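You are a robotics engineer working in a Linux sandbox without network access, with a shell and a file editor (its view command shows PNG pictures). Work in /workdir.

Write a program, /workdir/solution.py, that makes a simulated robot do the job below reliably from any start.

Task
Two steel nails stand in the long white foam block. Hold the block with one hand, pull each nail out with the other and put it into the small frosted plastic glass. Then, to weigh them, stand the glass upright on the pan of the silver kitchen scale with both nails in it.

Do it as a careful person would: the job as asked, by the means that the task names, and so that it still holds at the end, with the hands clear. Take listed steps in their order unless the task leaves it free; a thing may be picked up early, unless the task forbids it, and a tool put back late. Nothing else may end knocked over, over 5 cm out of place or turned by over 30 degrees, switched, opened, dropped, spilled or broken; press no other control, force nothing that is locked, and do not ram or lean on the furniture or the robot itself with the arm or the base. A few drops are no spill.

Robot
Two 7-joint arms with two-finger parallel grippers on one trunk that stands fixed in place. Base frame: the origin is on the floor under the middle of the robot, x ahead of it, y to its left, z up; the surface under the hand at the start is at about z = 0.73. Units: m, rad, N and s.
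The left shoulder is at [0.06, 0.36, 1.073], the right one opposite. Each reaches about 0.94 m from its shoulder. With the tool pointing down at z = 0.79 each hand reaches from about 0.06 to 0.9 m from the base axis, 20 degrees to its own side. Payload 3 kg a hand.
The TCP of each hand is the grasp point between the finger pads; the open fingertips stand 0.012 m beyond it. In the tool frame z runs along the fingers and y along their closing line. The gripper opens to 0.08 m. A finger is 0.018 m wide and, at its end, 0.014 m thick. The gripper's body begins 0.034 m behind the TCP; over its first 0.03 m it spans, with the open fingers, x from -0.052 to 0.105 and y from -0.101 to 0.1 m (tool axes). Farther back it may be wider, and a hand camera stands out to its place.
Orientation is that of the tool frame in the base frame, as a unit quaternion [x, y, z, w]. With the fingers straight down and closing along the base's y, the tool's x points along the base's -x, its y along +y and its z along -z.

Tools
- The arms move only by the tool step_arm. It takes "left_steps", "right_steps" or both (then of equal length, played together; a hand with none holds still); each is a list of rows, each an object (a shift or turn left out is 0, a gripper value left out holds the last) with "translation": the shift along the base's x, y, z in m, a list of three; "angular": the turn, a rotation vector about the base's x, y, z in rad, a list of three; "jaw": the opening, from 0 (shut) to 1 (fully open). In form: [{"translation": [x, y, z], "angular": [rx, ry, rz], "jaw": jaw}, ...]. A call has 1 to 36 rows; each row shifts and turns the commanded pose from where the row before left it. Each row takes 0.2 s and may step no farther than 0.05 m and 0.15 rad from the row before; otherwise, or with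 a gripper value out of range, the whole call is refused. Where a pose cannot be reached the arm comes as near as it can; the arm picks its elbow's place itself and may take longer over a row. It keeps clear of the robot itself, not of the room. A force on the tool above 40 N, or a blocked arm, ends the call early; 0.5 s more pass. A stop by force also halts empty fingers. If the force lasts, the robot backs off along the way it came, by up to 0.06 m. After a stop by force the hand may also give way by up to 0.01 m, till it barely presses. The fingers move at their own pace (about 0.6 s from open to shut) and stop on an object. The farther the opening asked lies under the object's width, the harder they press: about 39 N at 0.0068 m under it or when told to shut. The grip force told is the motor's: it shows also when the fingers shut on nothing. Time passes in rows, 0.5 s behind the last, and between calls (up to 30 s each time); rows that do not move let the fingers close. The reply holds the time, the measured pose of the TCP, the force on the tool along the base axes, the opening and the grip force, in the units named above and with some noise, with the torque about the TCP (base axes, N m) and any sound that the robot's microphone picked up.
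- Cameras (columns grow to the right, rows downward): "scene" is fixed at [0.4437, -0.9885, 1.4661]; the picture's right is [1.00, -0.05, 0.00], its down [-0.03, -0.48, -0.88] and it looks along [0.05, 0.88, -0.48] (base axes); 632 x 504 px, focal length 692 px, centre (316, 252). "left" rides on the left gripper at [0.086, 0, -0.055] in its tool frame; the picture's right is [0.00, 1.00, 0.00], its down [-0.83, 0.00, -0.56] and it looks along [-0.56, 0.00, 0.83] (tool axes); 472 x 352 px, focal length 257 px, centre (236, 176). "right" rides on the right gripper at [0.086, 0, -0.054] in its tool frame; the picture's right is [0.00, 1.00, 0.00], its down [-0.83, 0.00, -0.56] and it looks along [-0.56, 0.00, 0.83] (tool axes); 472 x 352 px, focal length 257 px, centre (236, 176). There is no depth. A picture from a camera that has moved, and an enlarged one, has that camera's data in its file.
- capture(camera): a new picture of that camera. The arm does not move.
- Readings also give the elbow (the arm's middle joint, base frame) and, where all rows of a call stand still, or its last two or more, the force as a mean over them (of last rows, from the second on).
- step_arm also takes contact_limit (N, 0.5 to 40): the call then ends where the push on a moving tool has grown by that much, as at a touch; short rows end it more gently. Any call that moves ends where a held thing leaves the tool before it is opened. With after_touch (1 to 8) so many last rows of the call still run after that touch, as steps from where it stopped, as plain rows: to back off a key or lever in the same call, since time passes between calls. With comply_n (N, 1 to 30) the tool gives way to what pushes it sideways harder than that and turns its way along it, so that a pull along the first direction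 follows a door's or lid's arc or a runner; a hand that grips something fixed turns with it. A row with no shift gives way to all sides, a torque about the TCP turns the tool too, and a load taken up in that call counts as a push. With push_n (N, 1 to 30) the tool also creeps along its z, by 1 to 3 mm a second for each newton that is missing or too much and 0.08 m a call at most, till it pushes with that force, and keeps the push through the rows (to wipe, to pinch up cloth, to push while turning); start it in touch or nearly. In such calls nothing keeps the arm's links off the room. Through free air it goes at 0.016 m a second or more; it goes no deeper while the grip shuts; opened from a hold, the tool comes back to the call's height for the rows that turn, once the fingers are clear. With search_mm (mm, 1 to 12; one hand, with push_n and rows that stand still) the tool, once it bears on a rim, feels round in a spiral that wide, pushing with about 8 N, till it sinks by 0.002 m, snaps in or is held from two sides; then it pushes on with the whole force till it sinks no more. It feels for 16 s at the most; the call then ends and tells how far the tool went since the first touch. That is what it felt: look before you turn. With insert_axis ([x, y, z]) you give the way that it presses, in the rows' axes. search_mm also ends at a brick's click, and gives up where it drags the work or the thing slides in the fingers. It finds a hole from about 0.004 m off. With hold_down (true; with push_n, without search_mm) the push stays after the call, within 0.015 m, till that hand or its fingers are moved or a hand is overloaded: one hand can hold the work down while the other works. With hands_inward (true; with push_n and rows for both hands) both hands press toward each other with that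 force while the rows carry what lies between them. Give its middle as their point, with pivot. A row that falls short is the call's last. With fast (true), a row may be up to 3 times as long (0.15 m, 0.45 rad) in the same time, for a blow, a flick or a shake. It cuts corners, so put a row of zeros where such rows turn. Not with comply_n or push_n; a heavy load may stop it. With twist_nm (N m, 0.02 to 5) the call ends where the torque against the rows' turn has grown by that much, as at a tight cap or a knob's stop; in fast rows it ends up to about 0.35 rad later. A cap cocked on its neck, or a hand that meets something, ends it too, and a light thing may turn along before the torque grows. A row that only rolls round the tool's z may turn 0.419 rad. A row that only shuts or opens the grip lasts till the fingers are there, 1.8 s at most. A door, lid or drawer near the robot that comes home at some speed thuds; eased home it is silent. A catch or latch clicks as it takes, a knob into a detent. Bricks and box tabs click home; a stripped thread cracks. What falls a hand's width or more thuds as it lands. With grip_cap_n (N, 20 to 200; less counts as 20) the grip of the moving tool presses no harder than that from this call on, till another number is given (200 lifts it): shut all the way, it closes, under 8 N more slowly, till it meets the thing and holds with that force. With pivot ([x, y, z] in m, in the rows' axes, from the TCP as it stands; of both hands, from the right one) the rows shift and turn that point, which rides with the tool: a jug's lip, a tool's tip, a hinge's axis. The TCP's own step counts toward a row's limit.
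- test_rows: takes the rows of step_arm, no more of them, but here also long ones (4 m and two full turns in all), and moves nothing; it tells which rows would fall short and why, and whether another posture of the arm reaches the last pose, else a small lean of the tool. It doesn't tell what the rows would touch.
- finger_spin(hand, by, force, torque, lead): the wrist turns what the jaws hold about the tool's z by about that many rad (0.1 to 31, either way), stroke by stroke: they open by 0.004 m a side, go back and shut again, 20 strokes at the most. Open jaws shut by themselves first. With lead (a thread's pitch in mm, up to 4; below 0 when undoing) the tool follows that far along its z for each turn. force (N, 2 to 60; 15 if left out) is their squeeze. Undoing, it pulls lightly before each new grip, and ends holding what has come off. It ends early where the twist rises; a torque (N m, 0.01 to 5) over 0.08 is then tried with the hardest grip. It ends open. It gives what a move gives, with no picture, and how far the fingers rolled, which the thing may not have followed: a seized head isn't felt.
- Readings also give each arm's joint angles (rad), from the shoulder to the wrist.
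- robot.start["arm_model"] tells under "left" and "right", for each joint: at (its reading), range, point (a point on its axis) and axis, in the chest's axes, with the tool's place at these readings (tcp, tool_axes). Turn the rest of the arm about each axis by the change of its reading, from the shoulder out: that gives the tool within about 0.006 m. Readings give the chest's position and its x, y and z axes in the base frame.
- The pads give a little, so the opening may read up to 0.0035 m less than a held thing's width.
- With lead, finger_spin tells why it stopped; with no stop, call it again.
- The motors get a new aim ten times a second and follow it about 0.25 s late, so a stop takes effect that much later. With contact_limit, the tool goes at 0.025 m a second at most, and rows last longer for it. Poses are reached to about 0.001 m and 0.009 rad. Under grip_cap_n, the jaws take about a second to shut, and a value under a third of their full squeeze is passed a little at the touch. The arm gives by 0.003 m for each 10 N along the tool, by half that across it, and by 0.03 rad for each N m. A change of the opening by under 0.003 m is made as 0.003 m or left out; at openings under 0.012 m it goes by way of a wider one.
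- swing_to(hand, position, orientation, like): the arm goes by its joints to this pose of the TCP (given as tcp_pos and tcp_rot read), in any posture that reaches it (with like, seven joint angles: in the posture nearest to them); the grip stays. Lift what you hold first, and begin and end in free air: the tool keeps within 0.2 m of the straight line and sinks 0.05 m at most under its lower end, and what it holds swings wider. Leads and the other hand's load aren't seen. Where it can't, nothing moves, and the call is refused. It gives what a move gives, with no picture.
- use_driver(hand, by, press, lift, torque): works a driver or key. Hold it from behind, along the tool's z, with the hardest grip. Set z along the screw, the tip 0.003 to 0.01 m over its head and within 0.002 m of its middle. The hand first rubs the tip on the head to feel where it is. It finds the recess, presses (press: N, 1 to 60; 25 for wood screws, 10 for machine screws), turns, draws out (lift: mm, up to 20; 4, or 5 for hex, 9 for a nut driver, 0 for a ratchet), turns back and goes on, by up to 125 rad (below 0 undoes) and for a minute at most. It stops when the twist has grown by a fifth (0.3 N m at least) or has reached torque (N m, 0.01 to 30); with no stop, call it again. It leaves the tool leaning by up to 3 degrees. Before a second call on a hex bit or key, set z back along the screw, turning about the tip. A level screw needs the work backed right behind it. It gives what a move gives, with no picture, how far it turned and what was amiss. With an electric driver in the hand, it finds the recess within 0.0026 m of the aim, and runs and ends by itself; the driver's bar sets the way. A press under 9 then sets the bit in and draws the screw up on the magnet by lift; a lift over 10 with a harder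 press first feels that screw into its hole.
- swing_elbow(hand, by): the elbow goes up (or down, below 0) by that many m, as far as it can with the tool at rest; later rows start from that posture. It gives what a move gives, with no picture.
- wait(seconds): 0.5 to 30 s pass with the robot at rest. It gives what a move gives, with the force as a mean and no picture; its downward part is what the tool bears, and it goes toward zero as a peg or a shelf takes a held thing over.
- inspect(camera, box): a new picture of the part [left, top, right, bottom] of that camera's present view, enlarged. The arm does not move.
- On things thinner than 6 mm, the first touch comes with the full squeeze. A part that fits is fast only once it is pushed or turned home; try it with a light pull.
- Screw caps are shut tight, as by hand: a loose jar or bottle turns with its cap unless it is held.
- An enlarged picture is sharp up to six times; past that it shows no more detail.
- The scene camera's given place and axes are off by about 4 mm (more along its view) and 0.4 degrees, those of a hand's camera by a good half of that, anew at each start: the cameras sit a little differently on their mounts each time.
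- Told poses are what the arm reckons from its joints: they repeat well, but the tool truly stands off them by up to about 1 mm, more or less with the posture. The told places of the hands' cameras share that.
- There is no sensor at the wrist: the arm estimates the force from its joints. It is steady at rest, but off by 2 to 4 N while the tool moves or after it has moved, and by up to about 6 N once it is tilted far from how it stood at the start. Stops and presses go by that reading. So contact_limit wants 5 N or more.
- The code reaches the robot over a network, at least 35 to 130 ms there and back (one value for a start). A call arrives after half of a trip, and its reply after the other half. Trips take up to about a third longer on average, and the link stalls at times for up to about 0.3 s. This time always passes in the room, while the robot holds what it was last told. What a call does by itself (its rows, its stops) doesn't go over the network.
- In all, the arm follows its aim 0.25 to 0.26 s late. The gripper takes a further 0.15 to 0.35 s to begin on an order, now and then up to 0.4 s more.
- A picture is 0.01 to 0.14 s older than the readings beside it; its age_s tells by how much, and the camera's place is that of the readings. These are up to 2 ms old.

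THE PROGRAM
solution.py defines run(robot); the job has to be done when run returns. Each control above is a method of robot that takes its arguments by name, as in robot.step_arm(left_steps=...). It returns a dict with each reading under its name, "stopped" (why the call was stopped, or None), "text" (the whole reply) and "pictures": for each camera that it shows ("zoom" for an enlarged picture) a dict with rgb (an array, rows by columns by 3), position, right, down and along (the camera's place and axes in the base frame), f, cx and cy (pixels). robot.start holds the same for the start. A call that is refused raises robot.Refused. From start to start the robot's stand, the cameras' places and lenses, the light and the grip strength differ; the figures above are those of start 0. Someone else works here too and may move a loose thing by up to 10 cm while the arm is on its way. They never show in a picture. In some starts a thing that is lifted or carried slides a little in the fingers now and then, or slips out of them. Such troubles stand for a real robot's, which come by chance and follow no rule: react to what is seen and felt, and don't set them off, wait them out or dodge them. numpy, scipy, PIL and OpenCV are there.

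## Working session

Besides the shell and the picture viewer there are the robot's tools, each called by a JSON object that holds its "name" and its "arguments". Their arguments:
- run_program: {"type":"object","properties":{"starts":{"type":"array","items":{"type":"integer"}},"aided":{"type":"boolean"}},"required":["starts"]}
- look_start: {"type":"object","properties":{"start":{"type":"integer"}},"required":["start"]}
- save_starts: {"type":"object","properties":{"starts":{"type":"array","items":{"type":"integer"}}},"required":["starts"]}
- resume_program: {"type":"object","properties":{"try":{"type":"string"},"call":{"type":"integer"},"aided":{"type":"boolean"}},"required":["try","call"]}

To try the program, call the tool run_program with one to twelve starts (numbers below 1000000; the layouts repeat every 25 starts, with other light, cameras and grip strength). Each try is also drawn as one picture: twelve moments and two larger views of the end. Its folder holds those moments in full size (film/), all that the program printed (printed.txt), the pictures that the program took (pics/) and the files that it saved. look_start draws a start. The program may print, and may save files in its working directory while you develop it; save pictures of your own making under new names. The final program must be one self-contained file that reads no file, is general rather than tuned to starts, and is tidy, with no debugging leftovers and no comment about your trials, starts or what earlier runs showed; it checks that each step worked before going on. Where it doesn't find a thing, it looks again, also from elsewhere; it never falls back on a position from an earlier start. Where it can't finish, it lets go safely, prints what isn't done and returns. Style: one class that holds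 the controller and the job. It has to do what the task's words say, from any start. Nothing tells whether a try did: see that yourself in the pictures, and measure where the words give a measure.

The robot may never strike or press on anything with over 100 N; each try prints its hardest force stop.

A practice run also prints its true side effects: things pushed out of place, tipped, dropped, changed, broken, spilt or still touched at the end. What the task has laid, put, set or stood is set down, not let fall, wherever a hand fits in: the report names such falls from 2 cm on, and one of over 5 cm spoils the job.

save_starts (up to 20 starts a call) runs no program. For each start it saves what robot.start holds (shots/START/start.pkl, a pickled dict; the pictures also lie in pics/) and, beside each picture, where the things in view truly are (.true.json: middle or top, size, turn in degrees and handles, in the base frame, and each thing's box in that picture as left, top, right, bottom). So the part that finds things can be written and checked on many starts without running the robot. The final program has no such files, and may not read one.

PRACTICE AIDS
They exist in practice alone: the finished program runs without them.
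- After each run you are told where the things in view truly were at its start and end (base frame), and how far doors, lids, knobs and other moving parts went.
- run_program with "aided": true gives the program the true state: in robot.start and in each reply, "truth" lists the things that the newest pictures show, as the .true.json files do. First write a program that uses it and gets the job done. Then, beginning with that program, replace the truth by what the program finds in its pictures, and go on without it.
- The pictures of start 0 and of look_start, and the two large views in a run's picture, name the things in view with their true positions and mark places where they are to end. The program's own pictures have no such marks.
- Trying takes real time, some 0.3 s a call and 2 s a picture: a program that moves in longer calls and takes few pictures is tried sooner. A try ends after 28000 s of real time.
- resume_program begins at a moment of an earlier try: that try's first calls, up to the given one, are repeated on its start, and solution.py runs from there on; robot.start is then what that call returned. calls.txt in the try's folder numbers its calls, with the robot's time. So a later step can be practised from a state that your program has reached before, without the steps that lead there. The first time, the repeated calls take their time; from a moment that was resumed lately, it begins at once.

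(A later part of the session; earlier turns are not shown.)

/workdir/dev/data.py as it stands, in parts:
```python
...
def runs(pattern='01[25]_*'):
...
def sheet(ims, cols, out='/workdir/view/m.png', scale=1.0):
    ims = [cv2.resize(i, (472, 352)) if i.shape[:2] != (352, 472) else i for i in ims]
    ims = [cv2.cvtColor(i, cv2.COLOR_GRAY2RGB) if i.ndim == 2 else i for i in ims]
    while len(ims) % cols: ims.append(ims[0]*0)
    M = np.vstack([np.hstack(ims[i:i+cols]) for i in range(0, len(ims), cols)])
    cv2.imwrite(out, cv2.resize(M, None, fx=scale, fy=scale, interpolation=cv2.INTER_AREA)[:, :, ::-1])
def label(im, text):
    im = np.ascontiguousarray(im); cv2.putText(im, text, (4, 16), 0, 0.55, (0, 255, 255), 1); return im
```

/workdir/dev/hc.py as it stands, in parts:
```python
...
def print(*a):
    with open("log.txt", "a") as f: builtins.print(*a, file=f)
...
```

```bash
cd /workdir; cat dev/v1.py; cat dev/data.py
```

```text
import cv2
import numpy as np
from scipy.optimize import minimize
from scipy.spatial.transform import Rotation

TABLE = 0.73
BLOCK = (0.272, 0.050, 0.093)
SCALE = (0.220, 0.170, 0.018)
PAN_OFFSET = 0.018
GLASS_RADIUS, GLASS_FOOT, GLASS_HEIGHT = 0.028, 0.019, 0.066
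NAIL_LENGTH, NAIL_SHOWING = 0.073, 0.048
BENCH = ((0.22, 1.05), (-0.65, 0.65))


def heading(degrees):
    angle = np.radians(degrees)
    return np.stack([np.cos(angle), np.sin(angle), np.zeros_like(angle)], -1)

def at_height(xy, z):
    xy = np.asarray(xy, float)[..., :2]
    return np.concatenate([xy, np.full(xy.shape[:-1] + (1,), z)], -1)

def grid(xs, ys, step):
    return np.stack(np.meshgrid(np.arange(xs[0], xs[1] + 1e-9, step), np.arange(ys[0], ys[1] + 1e-9, step), indexing='ij'), -1)

def around(point, reach):
    return (point[0] - reach, point[0] + reach), (point[1] - reach, point[1] + reach)

def project(view, points):
    local = (np.asarray(points, float) - view['position']) @ view['axes']
    return local[..., :2] / np.maximum(local[..., 2:], 1e-3) * view['f'] + view['centre']

def pick(view, layer, pixels):
    flat = np.clip(pixels, -9, 9999).astype(np.float32).reshape(-1, 2)
    count = len(flat)
    rows = np.resize(flat, (count // 1024 + 1, 1024, 2))
    values = cv2.remap(view[layer], rows, None, cv2.INTER_LINEAR, borderValue=np.nan)
    return values.ravel()[:count].reshape(pixels.shape[:-1])

def sample(view, layer, points):
    return pick(view, layer, project(view, points))

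def pixel_size(view, point):
    return max((np.asarray(point) - view['position']) @ view['axes'][:, 2], 0.03) / view['f']

def robot_parts(read, hand):
    tcp = np.array(read[hand + '_tcp_pos']); axes = Rotation.from_quat(read[hand + '_tcp_rot']).as_matrix()
    half = read[hand + '_gripper_width'] / 2
    fingers = []
    for s in (-1, 1):
        fingers += [((0, s*(half+0.007), 0.004), (0, s*(half+0.007), -0.004), 0.0135),
                    ((0, s*(half+0.013), -0.011), (0, s*(half+0.03), -0.036), 0.016)]
    body = [((0, -0.07, -0.07), (0, 0.07, -0.07), 0.05), ((-0.035, 0, -0.06), (0.09, 0, -0.07), 0.035),
            ((0, 0, -0.11), (0, 0, -0.25), 0.07)]
    place = lambda parts: [(tcp + axes @ a, tcp + axes @ b, r) for a, b, r in parts]
    return place(fingers), place(body) + [(tcp - 0.21*axes[:, 2], np.array(read[hand + '_elbow']), 0.11)]

def make_view(pic, read, hand):
    rgb = cv2.GaussianBlur(np.asarray(pic['rgb'], np.float32), (0, 0), 0.7)
    view = dict(position=np.array(pic['position']), axes=np.column_stack([pic['right'], pic['down'], pic['along']]), f=pic['f'], centre=np.array([pic['cx'], pic['cy']]))
    view['grey'] = np.log(rgb.mean(2) + 20)
    view['shift'] = mount_error(view, read, hand)
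    view['position'] = view['position'] - view['shift']
    h, w = rgb.shape[:2]
    u, v = np.meshgrid(np.arange(2, w, 4), np.arange(2, h, 4))
    rays = np.stack([(u - pic['cx'])/pic['f'], (v - pic['cy'])/pic['f'], np.ones(u.shape)], -1) @ view['axes'].T
    rays /= np.linalg.norm(rays, axis=-1, keepdims=True)
    other = 'left' if hand == 'right' else 'right'
    hidden = np.zeros(u.shape, np.uint8)
    for a, b, r in robot_parts(read, hand)[0] + sum(robot_parts(read, other), []):
        balls = np.linspace(a, b, int(3*np.linalg.norm(b-a)/r) + 2) - view['position']
        ahead = np.maximum(rays @ balls.T, 0)
        hidden |= ((balls**2).sum(1) - ahead**2 < r*r).any(-1)
    hidden = cv2.resize(hidden, (w, h), interpolation=cv2.INTER_NEAREST) > 0
    red, green, blue = np.moveaxis(rgb, 2, 0)
    grey = rgb.mean(2)
    warm = (red - blue) / (red + blue + 10)
    vivid = np.ptp(rgb, axis=2) / (rgb.max(2) + rgb.min(2) + 10)
    wood = (warm > 0.12) & (green > 0.65*red) & ~hidden
    wood_warm, wood_grey = (np.median(warm[wood]), np.median(grey[wood])) if wood.sum() > 500 else (0.25, 120)
    neutral = np.minimum(wood_warm - 0.15 - warm, 0.2 - vivid) / 0.07
    layers = {'neutral': np.clip(neutral, -1, 1),
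              'white': np.clip(np.minimum(neutral, (grey / wood_grey - 0.6) / 0.15), -1, 1),
              'green': (green - (red + blue) / 2) / (grey + 10),
              'coloured': ((green < 0.55 * red) | (warm < -0.2)) * 1.0,
              'blue': np.log(blue + 20), 'grey': np.log(grey + 20)}
    for name, layer in layers.items():
        view[name] = np.where(hidden, np.nan, layer).astype(np.float32)
    return view

def footprint(view, layer, xy, heights):
    """+1 where a thing of that colour could stand between these heights, -1 where none can, 0 where unseen."""
    values = np.array([sample(view, layer, at_height(xy, z)) for z in heights])
    lowest = np.nan_to_num(values, nan=1).min(0)
    return np.where(np.isnan(values).any(0), np.minimum(lowest, 0), lowest)

def find_slabs(view, layer, size, heights, count=1, region=BENCH):
    step = 0.005
    xy = grid(*region, step)
    plan = footprint(view, layer, xy, heights).astype(np.float32)
    reach = step * np.ceil((np.hypot(*size[:2]) / 2 + 0.02) / step)
    cell = grid((-reach, reach), (-reach, reach), step)
    best, best_yaw = np.full(plan.shape, -9.0), np.zeros(plan.shape)
    for yaw in range(-90, 90, 4):
        depth = np.minimum(size[0] / 2 - abs(cell @ heading(yaw)[:2]), size[1] / 2 - abs(cell @ heading(yaw + 90)[:2]))
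        inside, outside = (depth > 0) & (depth < 0.025), (depth < 0) & (depth > -0.015)
        kernel = (inside / inside.sum() - outside / outside.sum()).astype(np.float32)
        score = cv2.filter2D(plan, -1, kernel, borderType=cv2.BORDER_CONSTANT)
        best_yaw[score > best] = yaw
        best = np.maximum(best, score)
    along, across = np.linspace(-0.45, 0.45, 25) * size[0], np.linspace(-0.36, 0.36, 12) * size[1]
    rim = np.array([(a, s * size[1] / 2, 0, s) for s in (-1, 1) for a in along] + [(s * size[0] / 2, a, s, 0) for s in (-1, 1) for a in across])
    offsets = np.array([0.001, 0.003, 0.005])
    def contrast(guess, offsets=offsets):
        turn = np.array([heading(guess[2])[:2], heading(guess[2] + 90)[:2]])
        edge, normal = guess[:2] / 1000 + rim[:, :2] @ turn, rim[:, 2:] @ turn
        inner, outer = (footprint(view, layer, edge + s * offsets[:, None, None] * normal, heights) for s in (-1, 1))
        return (inner - outer).mean(0) / 2
    found = []
    for _ in range(count):
        peak = np.unravel_index(best.argmax(), best.shape)
        guess = np.array([*xy[peak] * 1000, best_yaw[peak]])
        best[np.linalg.norm(xy - xy[peak], axis=-1) < 0.1] = -9
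        fit = minimize(lambda g: -contrast(g).mean(), guess, method='Nelder-Mead',
                       options={'initial_simplex': guess + np.vstack([np.zeros(3), np.diag([4, 4, 2])]), 'xatol': 0.1, 'fatol': 1e-3}).x
        c = contrast(fit, np.array([0.006]))
        found.append((fit[:2] / 1000, fit[2], np.array([c[:25].mean(), c[25:50].mean(), c[50:62].mean(), c[62:].mean()])))
    return found

def ridge(view, layer, points, normals, width):
    """How much brighter each point is than its two neighbours a width away: against the nearer and the farther in value."""
    middle = sample(view, layer, points)
    sides = np.array([middle - sample(view, layer, points + s * width * normals) for s in (-1, 1)])
    return sides

def rim_light(view, centres, floor, radius=GLASS_RADIUS):
    spokes = heading(np.arange(0, 360, 7.5))
    centres = at_height(centres, floor + GLASS_HEIGHT)[..., None, :]
    width = max(0.0025, 2.2 * pixel_size(view, centres.reshape(-1, 3).mean(0)))
    return ridge(view, 'blue', centres + radius * spokes, spokes, width)

def find_glass(view, floor=TABLE, region=BENCH, count=12):
    step = 0.0015
    xy = grid(*region, step)
    plan = sample(view, 'blue', at_height(xy, floor + GLASS_HEIGHT))
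    seen = np.isfinite(plan)
    plan = np.nan_to_num(plan)
    bright = cv2.morphologyEx(plan, cv2.MORPH_TOPHAT, cv2.getStructuringElement(cv2.MORPH_ELLIPSE, (5, 5)))
    bright = np.minimum(bright, 0.12) * cv2.erode(seen.astype(np.uint8), np.ones((5, 5)))
    away = abs(np.linalg.norm(grid((-0.036, 0.036), (-0.036, 0.036), step), axis=-1) - GLASS_RADIUS)
    on, beside = away < 0.0013, (away > 0.003) & (away < 0.007)
    score = cv2.filter2D(bright.astype(np.float32), -1, (on / on.sum() - beside / beside.sum()).astype(np.float32), borderType=cv2.BORDER_CONSTANT)
    found = []
    for _ in range(count):
        peak = xy[np.unravel_index(score.argmax(), score.shape)]
        score[np.linalg.norm(xy - peak, axis=-1) < 0.008] = -1
        near = grid(*around(peak, 0.003), 0.0005).reshape(-1, 2)
        best = None
        for radius in GLASS_RADIUS * np.array([0.97, 1.0, 1.03]):
            light = rim_light(view, near, floor, radius)
            fit = np.nan_to_num(np.clip(light.mean(0), -0.1, 0.3)).mean(-1)
            k = fit.argmax()
            if best is None or fit[k] > best[0]: best = fit[k], near[k], light[:, k], radius
        fit, centre, light, radius = best
        seen = np.isfinite(light).all(0)
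        inside = sample(view, 'coloured', at_height(centre, floor + GLASS_HEIGHT) + 0.7 * GLASS_RADIUS * heading(np.arange(0, 360, 20.0)))
        found.append((centre, fit, (light.min(0) > 0.02).sum() / max(seen.sum(), 1), seen.mean(), np.nan_to_num(inside).mean(), radius))
    return sorted(found, key=lambda f: -f[1])

def mount_error(view, read, hand):
    tcp = np.array(read[hand + '_tcp_pos']); axes = Rotation.from_quat(read[hand + '_tcp_rot']).as_matrix()
    half = read[hand + '_gripper_width'] / 2
    cell = grid((0.002, 0.017), (-0.004, 0.019), 0.0002)
    errors = []
    for side in (-1, 1):
        face = np.stack([np.full(cell.shape[:2], 0.009), side * (half + cell[..., 0]), cell[..., 1]], -1)
        patch = sample(view, 'grey', tcp + face @ axes.T)
        seam = patch[10:] - patch[:-10]
        if not np.isfinite(seam).all():
            return np.zeros(3)
        row = seam[:, :35].mean(1).argmax()
        level = seam[row, :35].mean()
        if level < 0.2:
            return np.zeros(3)
        end = np.cumsum(seam[row] - level / 2).argmax()
        errors.append((0, side * (cell[row + 5, 0, 0] - 0.0095), cell[0, end, 1] - 0.0098))
    error = axes @ np.mean(errors, 0)
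    ray = tcp - view['position']
    return error - ray * (error @ ray) / (ray @ ray)

def darkness(view, points, directions):
    """How much darker than both its sides each point of a thin line is."""
    across = np.cross(directions, points - view['position'])
    across /= np.linalg.norm(across, axis=-1, keepdims=True) + 1e-9
    width = max(0.0028, 2.5 * pixel_size(view, points.reshape(-1, 3).mean(0)))
    return -ridge(view, 'blue', points, across, width).max(0)

def standing_nails(view, xy, count=4):
    top = TABLE + BLOCK[2]
    up = np.array([0, 0, 1.0])
    feet = at_height(xy, top).reshape(-1, 3)
    slope = np.linalg.norm((feet.mean(0) - view['position'])[:2]) / (view['position'][2] - top)
    dark = lambda heights: np.nan_to_num(np.clip(darkness(view, feet[:, None] + heights[:, None] * up, up), 0, 0.25)).mean(1) / 0.25
    shaft = dark(np.linspace(0.001, NAIL_SHOWING - 0.008, 24))
    foot = dark(np.linspace(0.0005, 0.004, 4) / slope) - dark(-np.linspace(0.001, 0.005, 4) / slope)
    score = shaft + foot / 2
    found = []
    for _ in range(count):
        k = score.argmax()
        near = (np.linalg.norm(feet - feet[k], axis=1) < 0.003) & (score > score[k] - 0.08)
        found.append((feet[near].mean(0)[:2], shaft[k], foot[k]))
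        score[np.linalg.norm(feet - feet[k], axis=1) < 0.02] = -9
    return found
import pickle, glob, json, numpy as np, cv2
def runs(pattern='01[25]_*'):
    for f in sorted(glob.glob(f'/workdir/runs/{pattern}/rec.pkl')):
        s = f.split('/')[-2]
        known = {}
        for r in pickle.load(open(f, 'rb')):
            r['run'] = s; r['nails'] = [t for t in r['read']['truth'] if t['name'] == 'steel nail']
            for t in r['read']['truth']: known[t['name']] = t
            r['known'] = dict(known)
            yield r
def starts():
    for s in range(25):
        d = pickle.load(open(f'/workdir/shots/{s}/start.pkl', 'rb'))
        known = {}
        for c in ('scene', 'left', 'right'):
            for t in json.load(open(f'/workdir/shots/{s}/pics/000_{c}.true.json'))['things']: known[t['name']] = t
        for h in ('left', 'right'):
            yield dict(run=f's{s}', tag='start', hand=h, pic=d['pictures'][h], read=d, known=known)
def sheet(ims, cols, out='/workdir/view/m.png', scale=1.0):
    ims = [cv2.resize(i, (472, 352)) if i.shape[:2] != (352, 472) else i for i in ims]
    ims = [cv2.cvtColor(i, cv2.COLOR_GRAY2RGB) if i.ndim == 2 else i for i in ims]
    while len(ims) % cols: ims.append(ims[0]*0)
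    M = np.vstack([np.hstack(ims[i:i+cols]) for i in range(0, len(ims), cols)])
    cv2.imwrite(out, cv2.resize(M, None, fx=scale, fy=scale, interpolation=cv2.INTER_AREA)[:, :, ::-1])
def label(im, text):
    im = np.ascontiguousarray(im); cv2.putText(im, text, (4, 16), 0, 0.55, (0, 255, 255), 1); return im
```

```bash
cd /workdir; cat dev/t3.py dev/t4.py dev/t5.py dev/t6.py; cat dev/last.sh dev/mont.py; ls runs | tail -30; ls runs/015_start4004 runs/015_start4004/film; cat shots/0/pics/000_scene.true.json | head -c 4000
```

```text
import sys,time,itertools; sys.path.insert(0,'/workdir/dev')
from data import *; from v1 import *
from collections import defaultdict
def raw(pic):
    return dict(position=np.array(pic['position']), axes=np.column_stack([pic['right'], pic['down'], pic['along']]), f=pic['f'], centre=np.array([pic['cx'], pic['cy']]), g=cv2.GaussianBlur(np.log(pic['rgb'].mean(2)+20).astype(np.float32),(0,0),1))
def pads(r):
    v=raw(r['pic']); h=r['hand']; tcp=np.array(r['read'][h+'_tcp_pos']); R=Rotation.from_quat(r['read'][h+'_tcp_rot']).as_matrix(); half=r['read'][h+'_gripper_width']/2
    out=[]
    for s in(-1,1):
        y=np.arange(0.003,0.019,0.0001); Y,Z=np.meshgrid(y,np.linspace(-0.002,0.006,9))
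        P=tcp+np.stack([Y*0+0.009,s*(half+Y),Z],-1)@R.T
        p=sample(v,'g',P).mean(0); d=p[12:]-p[:-12]; out.append(y[6+d.argmax()]*1000)
    z=np.arange(0.003,0.022,0.0001); Z,Y=np.meshgrid(z,np.r_[-half-np.linspace(0.005,0.008,4),half+np.linspace(0.005,0.008,4)])
    p=sample(v,'g',tcp+np.stack([Y*0+0.009,Y,Z],-1)@R.T).mean(0); d=p[12:]-p[:-12]
    return (out[1]-out[0])/2,(out[1]+out[0])/2,z[6+d.argmax()]*1000,R
D=defaultdict(dict)
for r in runs():
    if r['hand']=='right' and r['tag'] in('survey','over0','in0','glass0','hover0','watch1'):
        a=pads(r); g=r['known']['frosted plastic glass']
        f=find_glass(make_view(r['pic'],r['read'],r['hand']),region=around(g['centre'],0.06),count=2)[0]
        e=np.append(f[0]-g['centre'][:2],0)*1000@a[3]
        if r['tag'] in ('over0','glass0','survey') and r['tag'] not in D[r['run']]: D[r['run']][r['tag']]=f"{r['tag']} pad {a[0]:5.1f} {a[1]:5.1f} {a[2]:5.1f} err x {e[0]:5.1f} y {e[1]:5.1f}"
for k in D: print(k[-5:],' | '.join(D[k].values()))
a=np.array([pads(r)[:3] for r in starts()]); print(a.mean(0),a.std(0),a.min(0),a.max(0))
import sys,time,itertools; sys.path.insert(0,'/workdir/dev')
from data import *; from v1 import *
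from collections import defaultdict
np.set_printoptions(precision=2,suppress=True,linewidth=200)
for blur in (0,1.6):
  R=defaultdict(list);F=defaultdict(list);G=defaultdict(list); S=[]
  for r in runs():
    if r['tag'] not in('watch1','watch2','watchz','hover0','hover1','hoverz0','hoverz1','over0','over1','glass0','survey'): continue
    pic=dict(r['pic'])
    if blur: pic['rgb']=cv2.GaussianBlur(pic['rgb'],(0,0),blur)
    v=make_view(pic,r['read'],r['hand']); S.append((r['tag'],np.linalg.norm(v['shift'])))
    g=r['known']['frosted plastic glass']
    if r['tag'] in('over0','over1','glass0','hover0','survey','watch1') and abs(g['centre'][2]-0.763)<0.002 and g['tilt']<2:
        G[r['tag']].append((find_glass(v,region=around(g['centre'],0.06),count=2)[0][0]-g['centre'][:2])*1000)
    if r['tag'] in('over0','over1','glass0'): continue
    b=np.array(r['known']['polystyrene foam block']['centre']); N=[np.array(t['centre'][:2]) for t in r['nails'] if t['centre'][2]>0.83 and t['tilt']<5 and abs(t['centre'][1]-b[1])<0.02]
    if 'hover' in r['tag']:
        n=min(N,key=lambda n:np.linalg.norm(n-r['read']['right_tcp_pos'][:2])); N=[n]; xy=grid(*around(n+[0.003,-0.002],0.014),0.0005); fs=standing_nails(v,xy,1)
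    else: xy=grid((b[0]-0.13,b[0]+0.13),(b[1]-0.02,b[1]+0.02),0.001); fs=standing_nails(v,xy)
    k=r['tag']+r['hand'][0]
    for n in N:
        f=min(fs,key=lambda f:np.linalg.norm(f[0]-n)); R[k].append([*(f[0]-n)*1000,*f[1:]])
    F[k]+=[f[1:] for f in fs if min(np.linalg.norm(f[0]-n) for n in N)>0.012]
  print('blur',blur,'uncalibrated',[t for t,s in S if s==0 and 'z' not in t],'max shift',max(s for t,s in S))
  for k in R:
    a=np.array(R[k]); print(k,len(a),'err',a[:,:2].mean(0),a[:,:2].std(0),abs(a[:,:2]).max(0),'min shaft,foot',a[:,2:].min(0),'false',np.array(F[k]).max(0) if F[k] else '')
  for k in G: a=np.array(G[k]); print('glass',k,a.mean(0),a.std(0),abs(a).max(0))
import sys,time,itertools; sys.path.insert(0,'/workdir/dev')
from data import *; from v1 import *
np.set_printoptions(precision=2,suppress=True,linewidth=200)
ims=[]
for r in runs():
    if r['tag']!='watch2': continue
    v=make_view(r['pic'],r['read'],r['hand'])
    b=np.array(r['known']['polystyrene foam block']['centre'])
    xy=grid((b[0]-0.13,b[0]+0.13),(b[1]-0.02,b[1]+0.02),0.001); fs=standing_nails(v,xy,5)
    print(r['run'][-5:],[(((f[0]-b[:2])*1000).round().tolist(),round(float(f[1]),2),round(float(f[2]),2)) for f in fs])
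    c,yaw,q=find_slabs(v,'white',BLOCK,(TABLE,TABLE+BLOCK[2]))[0]
    print('      block',((c-b[:2])*1000).round(1),round(yaw,1),q,r['known']['polystyrene foam block']['size'],r['known']['polystyrene foam block']['yaw'])
    im=cv2.resize(r['pic']['rgb'],None,fx=2,fy=2,interpolation=cv2.INTER_CUBIC)
    pts=np.array([at_height(c,z)+s*.136*heading(yaw)+t*.025*heading(yaw+90) for z in(0.73,.823) for s in(-1,1) for t in(-1,1)])
    for p in project(v,pts): cv2.circle(im,tuple((p*2).astype(int)),3,(255,0,0),-1)
    ims.append(im[150:502,220:692])
sheet(ims[:8],4,scale=0.8)
import sys,time,itertools; sys.path.insert(0,'/workdir/dev')
from data import *; from v1 import *
np.set_printoptions(precision=2,suppress=True,linewidth=200)
ims=[];G=[]
for r in runs():
    h=r['hand']
    if r['run']=='015_start4004' and r['tag'] in('survey','watch1','hover0','over0','in0','hover1','over1','glass0','scale1'):
        R=Rotation.from_quat(r['read'][h+'_tcp_rot']).as_matrix()
        print(r['tag'],h,R.T@(np.array(r['pic']['position'])-r['read'][h+'_tcp_pos'])*1000,(R.T@r['pic']['along']).round(4)*100,r['read']['taken'],r['pic'].get('age_s'))
    if r['tag'] in('scale0','end'):
        v=make_view(r['pic'],r['read'],h); s=np.array(r['known']['kitchen scale pan']['top'])+[0.018,0,0]
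        xy=grid((-0.11,0.11),(-0.085,0.085),0.001); g=np.nan_to_num(sample(v,'green',at_height(xy+s[:2],0.748)))
        m=(g>0.05)&(xy[...,0]<0.1)&(abs(xy[...,1])<0.07)&(xy[...,0]>0)
        if m.any(): G.append([*np.percentile(xy[m][:,0],[3,97])*1000,*np.percentile(xy[m][:,1],[3,97])*1000,g[(abs(xy[...,0]-0.086)<0.009)&(abs(xy[...,1])<0.025)].mean(),g[(abs(xy[...,0]+0.086)<0.009)&(abs(xy[...,1])<0.025)].mean()])
print(np.array(G)[::2])
P=np.array([[*d['read']['left_tcp_pos'],*d['read']['right_tcp_pos']] for d in starts()]);print(P.min(0),P.max(0))
d=$(ls -d /workdir/runs/* | tail -1); echo $d
cat $d/log.txt | sed -e 's/sz\[[^]]*\]//g' -e 's/glass \[[^;]*;//' | cut -c1-${1:-200}
import sys
from PIL import Image, ImageDraw
def mont(files, out, cols=4, scale=1.0):
    ims=[Image.open(f).convert('RGB') for f in files]
    w=int(max(i.width for i in ims)*scale); h=int(max(i.height for i in ims)*scale)
    rows=(len(ims)+cols-1)//cols
    M=Image.new('RGB',(w*min(cols,len(ims)),h*rows))
    for k,(i,f) in enumerate(zip(ims,files)):
        i=i.resize((int(i.width*scale),int(i.height*scale)),Image.LANCZOS)
        ImageDraw.Draw(i).text((3,3),'/'.join(f.split('/')[-3:]).replace('/pics',''),fill=(255,255,0))
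        M.paste(i,(w*(k%cols),h*(k//cols)))
    M.save(out)
if __name__=='__main__':
    mont(sys.argv[4:], sys.argv[1], int(sys.argv[2]), float(sys.argv[3]))
008_start1
008_start2
008_start3
008_start5
008_start6
009_start10
009_start11
009_start12
009_start7
009_start8
009_start9
010_start8
011_start108
011_start203
012_start108
013_start108
013_start11
013_start305
014_start108
014_start11
015_start1001
015_start10012
015_start2002
015_start3003
015_start4004
015_start5005
015_start6006
015_start7007
015_start8009
015_start9010
runs/015_start4004:
calls.txt
film
film.png
log.txt
pics
printed.txt
rec.pkl
solution.py

runs/015_start4004/film:
00_0s.png
01_7s.png
02_23s.png
03_30s.png
04_36s.png
05_41s.png
06_54s.png
07_60s.png
08_71s.png
09_76s.png
10_88s.png
11_91s.png
{"time_s": 0.0, "things": [{"name": "polystyrene foam block", "centre": [0.75, 0.1, 0.776], "size": [0.272, 0.05, 0.093], "yaw": -180.0, "tilt": 0, "foot_top_z": [0.73, 0.823], "box": [378, 257, 531, 317]}, {"name": "frosted plastic glass", "centre": [0.75, -0.05, 0.763], "size": [0.058, 0.058, 0.066], "yaw": 90.0, "tilt": 0, "foot_top_z": [0.73, 0.796], "box": [455, 314, 491, 364]}, {"name": "kitchen scale pan", "top": [0.412, 0.02, 0.748], "size": [0.146, 0.14], "yaw": 90.0}, {"name": "plastic bowl", "centre": [0.62, -0.18, 0.761], "size": [0.144, 0.144, 0.061], "yaw": 90.0, "tilt": 0, "foot_top_z": [0.73, 0.791], "box": [361, 351, 458, 426]}, {"name": "wooden cube", "centre": [0.52, -0.312, 0.75], "size": [0.04, 0.04, 0.04], "yaw": 98.0, "tilt": 0, "foot_top_z": [0.73, 0.77], "box": [334, 446, 369, 492]}, {"name": "wooden cube", "centre": [0.705, -0.325, 0.75], "size": [0.04, 0.04, 0.04], "yaw": 60.0, "tilt": 0, "foot_top_z": [0.73, 0.77], "box": [469, 446, 508, 495]}, {"name": "steel nail", "centre":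 [0.701, 0.103, 0.835], "size": [0.005, 0.005, 0.073], "yaw": -180.0, "tilt": 0, "foot_top_z": [0.798, 0.871]}, {"name": "funnel", "centre": [0.35, -0.2, 0.792], "size": [0.135, 0.115, 0.125], "yaw": 110.0, "tilt": 0, "foot_top_z": [0.73, 0.855], "box": [193, 362, 271, 460]}, {"name": "plastic bowl", "centre": [0.506, 0.374, 0.761], "size": [0.144, 0.144, 0.061], "yaw": 90.0, "tilt": 0, "foot_top_z": [0.73, 0.791], "box": [282, 205, 347, 251]}, {"name": "wooden cube", "centre": [0.645, -0.395, 0.75], "size": [0.04, 0.04, 0.04], "yaw": 102.0, "tilt": 0, "foot_top_z": [0.73, 0.77], "box": [436, 489, 474, 504]}, {"name": "kitchen scale tare button", "centre": [0.516, 0.075, 0.749], "handles": [[0.516, 0.075, 0.751]], "moves": "slides", "axis": [0.0, 0.0, -1.0], "now": -0.0, "shut_open": [0.0, 0.002], "box": [324, 307, 333, 314]}, {"name": "kitchen scale", "centre": [0.43, 0.02, 0.739], "size": [0.17, 0.22, 0.018], "yaw": 90.0, "tilt": 0, "foot_top_z": [0.73, 0.748], "box": [217, 303, 347, 364]}, {"name": "teaspoon", "centre": [0.39, 0.19, 0.737], "size": [0.14, 0.029, 0.014], "yaw": 170.0, "tilt": 0, "foot_top_z": [0.73, 0.744], "handles": [[0.409, 0.187, 0.737]], "box": [227, 279, 296, 291]}, {"name": "steel nail", "centre": [0.795, 0.102, 0.835], "size": [0.005, 0.005, 0.073], "yaw": -180.0, "tilt": 0, "foot_top_z": [0.798, 0.871], "box": [478, 240, 483, 264]}, {"name": "wooden cube", "centre": [0.615, -0.455, 0.75], "size": [0.04, 0.04, 0.04], "yaw": 117.0, "tilt": 0, "foot_top_z": [0.73, 0.77]}, {"name": "sorting tray", "centre": [0.37, -0.41, 0.745], "size": [0.2, 0.14, 0.03], "yaw": 93.0, "tilt": 0, "foot_top_z": [0.73, 0.76], "box": [181, 464, 291, 504]}]}
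```

View /workdir/start0/pics/000_scene.png

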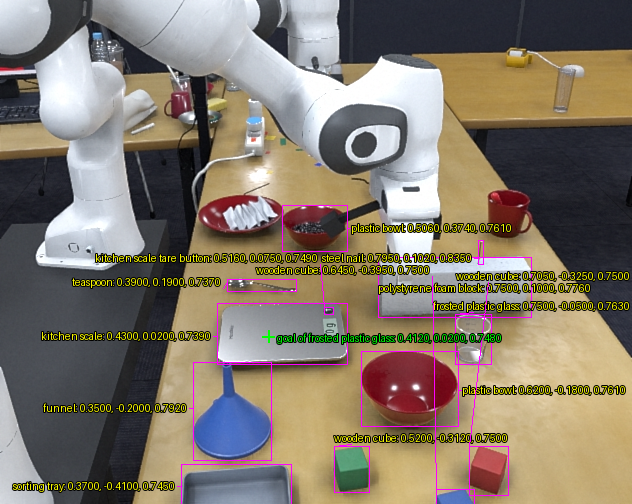

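```bash
cd /workdir; cat > dev/t7.py <<'EOF'
import sys; sys.path.insert(0,'/workdir/dev')
from data import *
ims=[label(r['pic']['rgb'].copy(), r['tag']+' '+r['hand']) for r in runs('015_start2002')]
print(len(ims))
sheet(ims,5,scale=0.75)
EOF
python3 dev/t7.py; cat runs/015_start2002/log.txt | cut -c1-190; cat runs/015_start2002/printed.txt
```

```text
27
1.2 right go [10. -5.]  at [ 0.6073 -0.1396  1.0471] w 0.0801/0.0801 g 0.0/0.1 F [-0.2, 0.6, 0.8]  
2.9 left go [-10.  -5.]  at [0.6275 0.1801 1.0674] w 0.0801/0.0801 g 0.0/0.0 F [1.3, 0.8, 0.6]  
5.5 left go [-10.  -5.]  at [0.5007 0.2995 1.0297] w 0.0801/0.0801 g 0.0/0.1 F [0.0, 1.4, 1.1]  
8.4 right go [80. 10.]  at [0.7306 0.0372 0.9855] w 0.0801/0.0801 g 0.2/0.0 F [-0.4, 1.1, 1.0]  
11.3 left go [ 0. 38.]  at [0.5542 0.1505 0.9307] w 0.0801/0.0801 g 0.1/0.0 F [-0.9, -2.5, 0.9]  
12.5 left go [ 0. 38.]  at [0.592  0.1491 0.842 ] w 0.0801/0.0801 g 0.0/0.0 F [-0.3, -2.7, 0.6]  
13.8 left go [ 0. 38.]  at [0.6257 0.1501 0.7994] w 0.0801/0.0801 g 0.0/0.1 F [-0.1, -2.2, 0.9]  
15.5 left jaw 0.056 at [0.6256 0.1502 0.7995] w 0.0561/0.0801 g 0.0/0.0 F [0.1, -2.0, 1.0]  
17.1 left jaw 0.0507 at [0.6256 0.1502 0.7995] w 0.051/0.0801 g 0.1/0.0 F [0.0, -2.0, 1.0]  
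18.5 left jaw 0.0476 at [0.6256 0.1502 0.7995] w 0.0466/0.0801 g 1.2/0.1 F [0.2, -2.0, 0.9]  
19.7 left jaw 0.0445 at [0.6256 0.1502 0.7995] w 0.0442/0.0801 g 2.0/0.1 F [0.0, -1.9, 1.1] stopped in row 3 (left hand): the held thing left the tool; the commanded pose is now the measured
24.5 right go [219.   0.]  at [ 7.499e-01 -6.000e-04  9.508e-01] w 0.0442/0.0801 g 2.1/0.0 F [-0.9, 0.7, 1.1]  
26.1 right go [219. -10.]  at [0.7002 0.1526 0.9044] w 0.0442/0.0363 g 2.6/0.0 F [-1.2, 0.0, 1.7]  
27.5 right go [219. -10.]  at [0.701  0.1533 0.8598] w 0.0442/0.0363 g 1.6/0.0 F [-0.6, 1.9, 2.0]  
29.0 right jaw 0 at [0.701  0.1531 0.8594] w 0.0442/0.0026 g 1.7/34.7 F [-0.3, 2.1, 1.9]  
30.2 right go [219. -10.]  at [0.7012 0.1531 0.8641] w 0.0442/0.0026 g 2.0/35.3 F [-0.4, 1.8, 1.1]  ['heard: pop']
31.6 right go [219. -10.]  at [0.7013 0.1527 0.9007] w 0.0442/0.0026 g 2.1/35.1 F [-1.4, 2.6, -0.8]  
33.2 right go [208. -17.]  at [0.7485 0.0015 0.8999] w 0.0444/0.0026 g 2.2/34.9 F [-0.7, 3.2, 0.5]  
34.6 right go [208. -17.]  at [ 7.509e-01 -8.000e-04  8.345e-01] w 0.0442/0.0024 g 2.3/35.7 F [-1.7, 1.4, 1.0]  
35.9 right go [208. -17.]  at [ 7.500e-01 -5.000e-04  8.025e-01] w 0.0442/0.0024 g 1.9/35.4 F [-1.3, 3.0, 1.9]  
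37.3 right jaw 0.0125 at [ 7.499e-01 -4.000e-04  8.025e-01] w 0.0442/0.0125 g 1.3/0.1 F [-1.3, 3.2, 1.9]  
38.9 right go [208. -17.]  at [ 7.497e-01 -5.000e-04  9.004e-01] w 0.0442/0.0125 g 2.0/0.1 F [-1.0, 2.6, 0.3]  
40.1 right go [208. -10.]  at [0.75   0.001  0.9001] w 0.0442/0.0799 g 2.6/0.2 F [-0.8, 2.4, 1.1]  
42.2 right go [215. -40.]  at [0.7948 0.1519 0.905 ] w 0.0442/0.0356 g 2.1/0.0 F [-1.7, 2.3, -0.4]  
43.9 right go [215. -40.]  at [0.7957 0.1518 0.859 ] w 0.0442/0.0356 g 2.6/0.1 F [-1.1, 3.2, 0.6]  
45.5 right jaw 0 at [0.7955 0.152  0.8591] w 0.0442/0.0024 g 1.4/35.3 F [-1.4, 3.3, 0.6]  
46.7 right go [215. -40.]  at [0.795  0.152  0.8647] w 0.0442/0.0024 g 2.4/35.4 F [-1.4, 2.9, -2.2]  
48.1 right go [215. -40.]  at [0.795  0.1521 0.8999] w 0.0442/0.0024 g 2.4/35.2 F [-0.7, 3.0, -0.6]  ['heard: pop']
49.4 right go [208. -33.]  at [ 7.485e-01 -6.000e-04  9.000e-01] w 0.0442/0.0024 g 2.2/34.8 F [-0.1, 2.9, -0.4]  
51.0 right go [208. -33.]  at [7.496e-01 5.000e-04 8.348e-01] w 0.0442/0.0024 g 2.1/35.3 F [-1.4, 1.9, 1.2]  
52.3 right go [208. -33.]  at [ 7.486e-01 -3.000e-04  8.026e-01] w 0.0442/0.0024 g 2.4/35.0 F [-1.2, 2.1, 0.7]  
53.7 right jaw 0.0125 at [ 7.485e-01 -2.000e-04  8.025e-01] w 0.0442/0.0123 g 2.2/0.2 F [-1.2, 2.4, 0.7]  
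55.2 right go [208. -33.]  at [ 7.495e-01 -8.000e-04  8.990e-01] w 0.0444/0.0123 g 2.7/0.0 F [-1.2, 2.0, 0.5]  
56.9 right go [208. -10.]  at [7.486e-01 4.000e-04 9.008e-01] w 0.0444/0.0796 g 2.0/0.1 F [-2.0, 1.3, 0.1]  
58.7 left jaw 0.08 at [0.6256 0.1501 0.7997] w 0.0801/0.0796 g 0.1/0.0 F [0.1, -3.3, -0.5]  
62.3 left go [0. 0.]  at [0.4999 0.3602 1.0002] w 0.0801/0.0796 g 0.1/0.0 F [1.5, -1.2, -0.6]  
68.5 right go [0. 0.]  at [ 0.6815 -0.0504  0.9708] w 0.0801/0.0796 g 0.1/0.1 F [0.5, 2.4, 0.5]  
71.5 left go [-85.  15.]  at [0.3886 0.3339 1.032 ] w 0.0801/0.0796 g 0.0/0.1 F [1.1, -0.4, -0.7]  
72.7 right go [0. 0.]  at [ 7.456e-01 -5.000e-04  9.003e-01] w 0.0801/0.0796 g 0.0/0.1 F [-1.3, 1.1, 1.4]  
73.8 right go [-0. -0.]  at [ 0.7463 -0.0014  0.8304] w 0.0801/0.0796 g 0.0/0.2 F [-1.4, 1.2, 3.0]  
75.3 right go [-0.  0.]  at [ 7.458e-01 -6.000e-04  7.825e-01] w 0.0801/0.0796 g 0.0/0.0 F [-1.9, 1.6, 1.2]  
76.9 right jaw 0.06 at [ 0.746  -0.0012  0.7821] w 0.0801/0.0596 g 0.0/0.1 F [-2.0, 1.3, 1.8]  
78.3 right jaw 0.053 at [ 0.746  -0.0012  0.7822] w 0.0801/0.0552 g 0.2/10.1 F [-1.8, 1.3, 1.8]  
79.7 right go [-0.  0.]  at [ 7.457e-01 -8.000e-04  8.127e-01] w 0.0801/0.0552 g 0.1/10.2 F [-0.9, 1.8, 0.2]  
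82.1 right go [-0.  0.]  at [0.5796 0.0344 0.8131] w 0.0801/0.0552 g 0.1/10.0 F [-1.3, 0.7, 1.2]  
84.5 right go [-0.  0.]  at [0.4122 0.0702 0.8131] w 0.0801/0.0552 g 0.1/9.8 F [0.6, 2.0, 1.4]  
85.3 right go [0. 0.]  at [0.4119 0.0702 0.8127] w 0.0801/0.0552 g 0.0/10.1 F [0.5, 1.4, 1.0]  
87.3 right go [ 0. -0.]  at [0.4125 0.0707 0.8003] w 0.0801/0.0552 g 0.1/10.0 F [-1.3, 2.1, 3.3] stopped in row 5 (right hand): the force on the tool changed by as much as was asked; the com
88.7 right jaw 0.08 at [0.4125 0.0707 0.8003] w 0.0801/0.0801 g 0.1/0.0 F [-1.2, 2.1, 3.3]  
90.4 right go [ 0. -0.]  at [0.411  0.069  0.9206] w 0.0801/0.0801 g 0.2/0.0 F [-1.5, 1.7, 0.7]  
```

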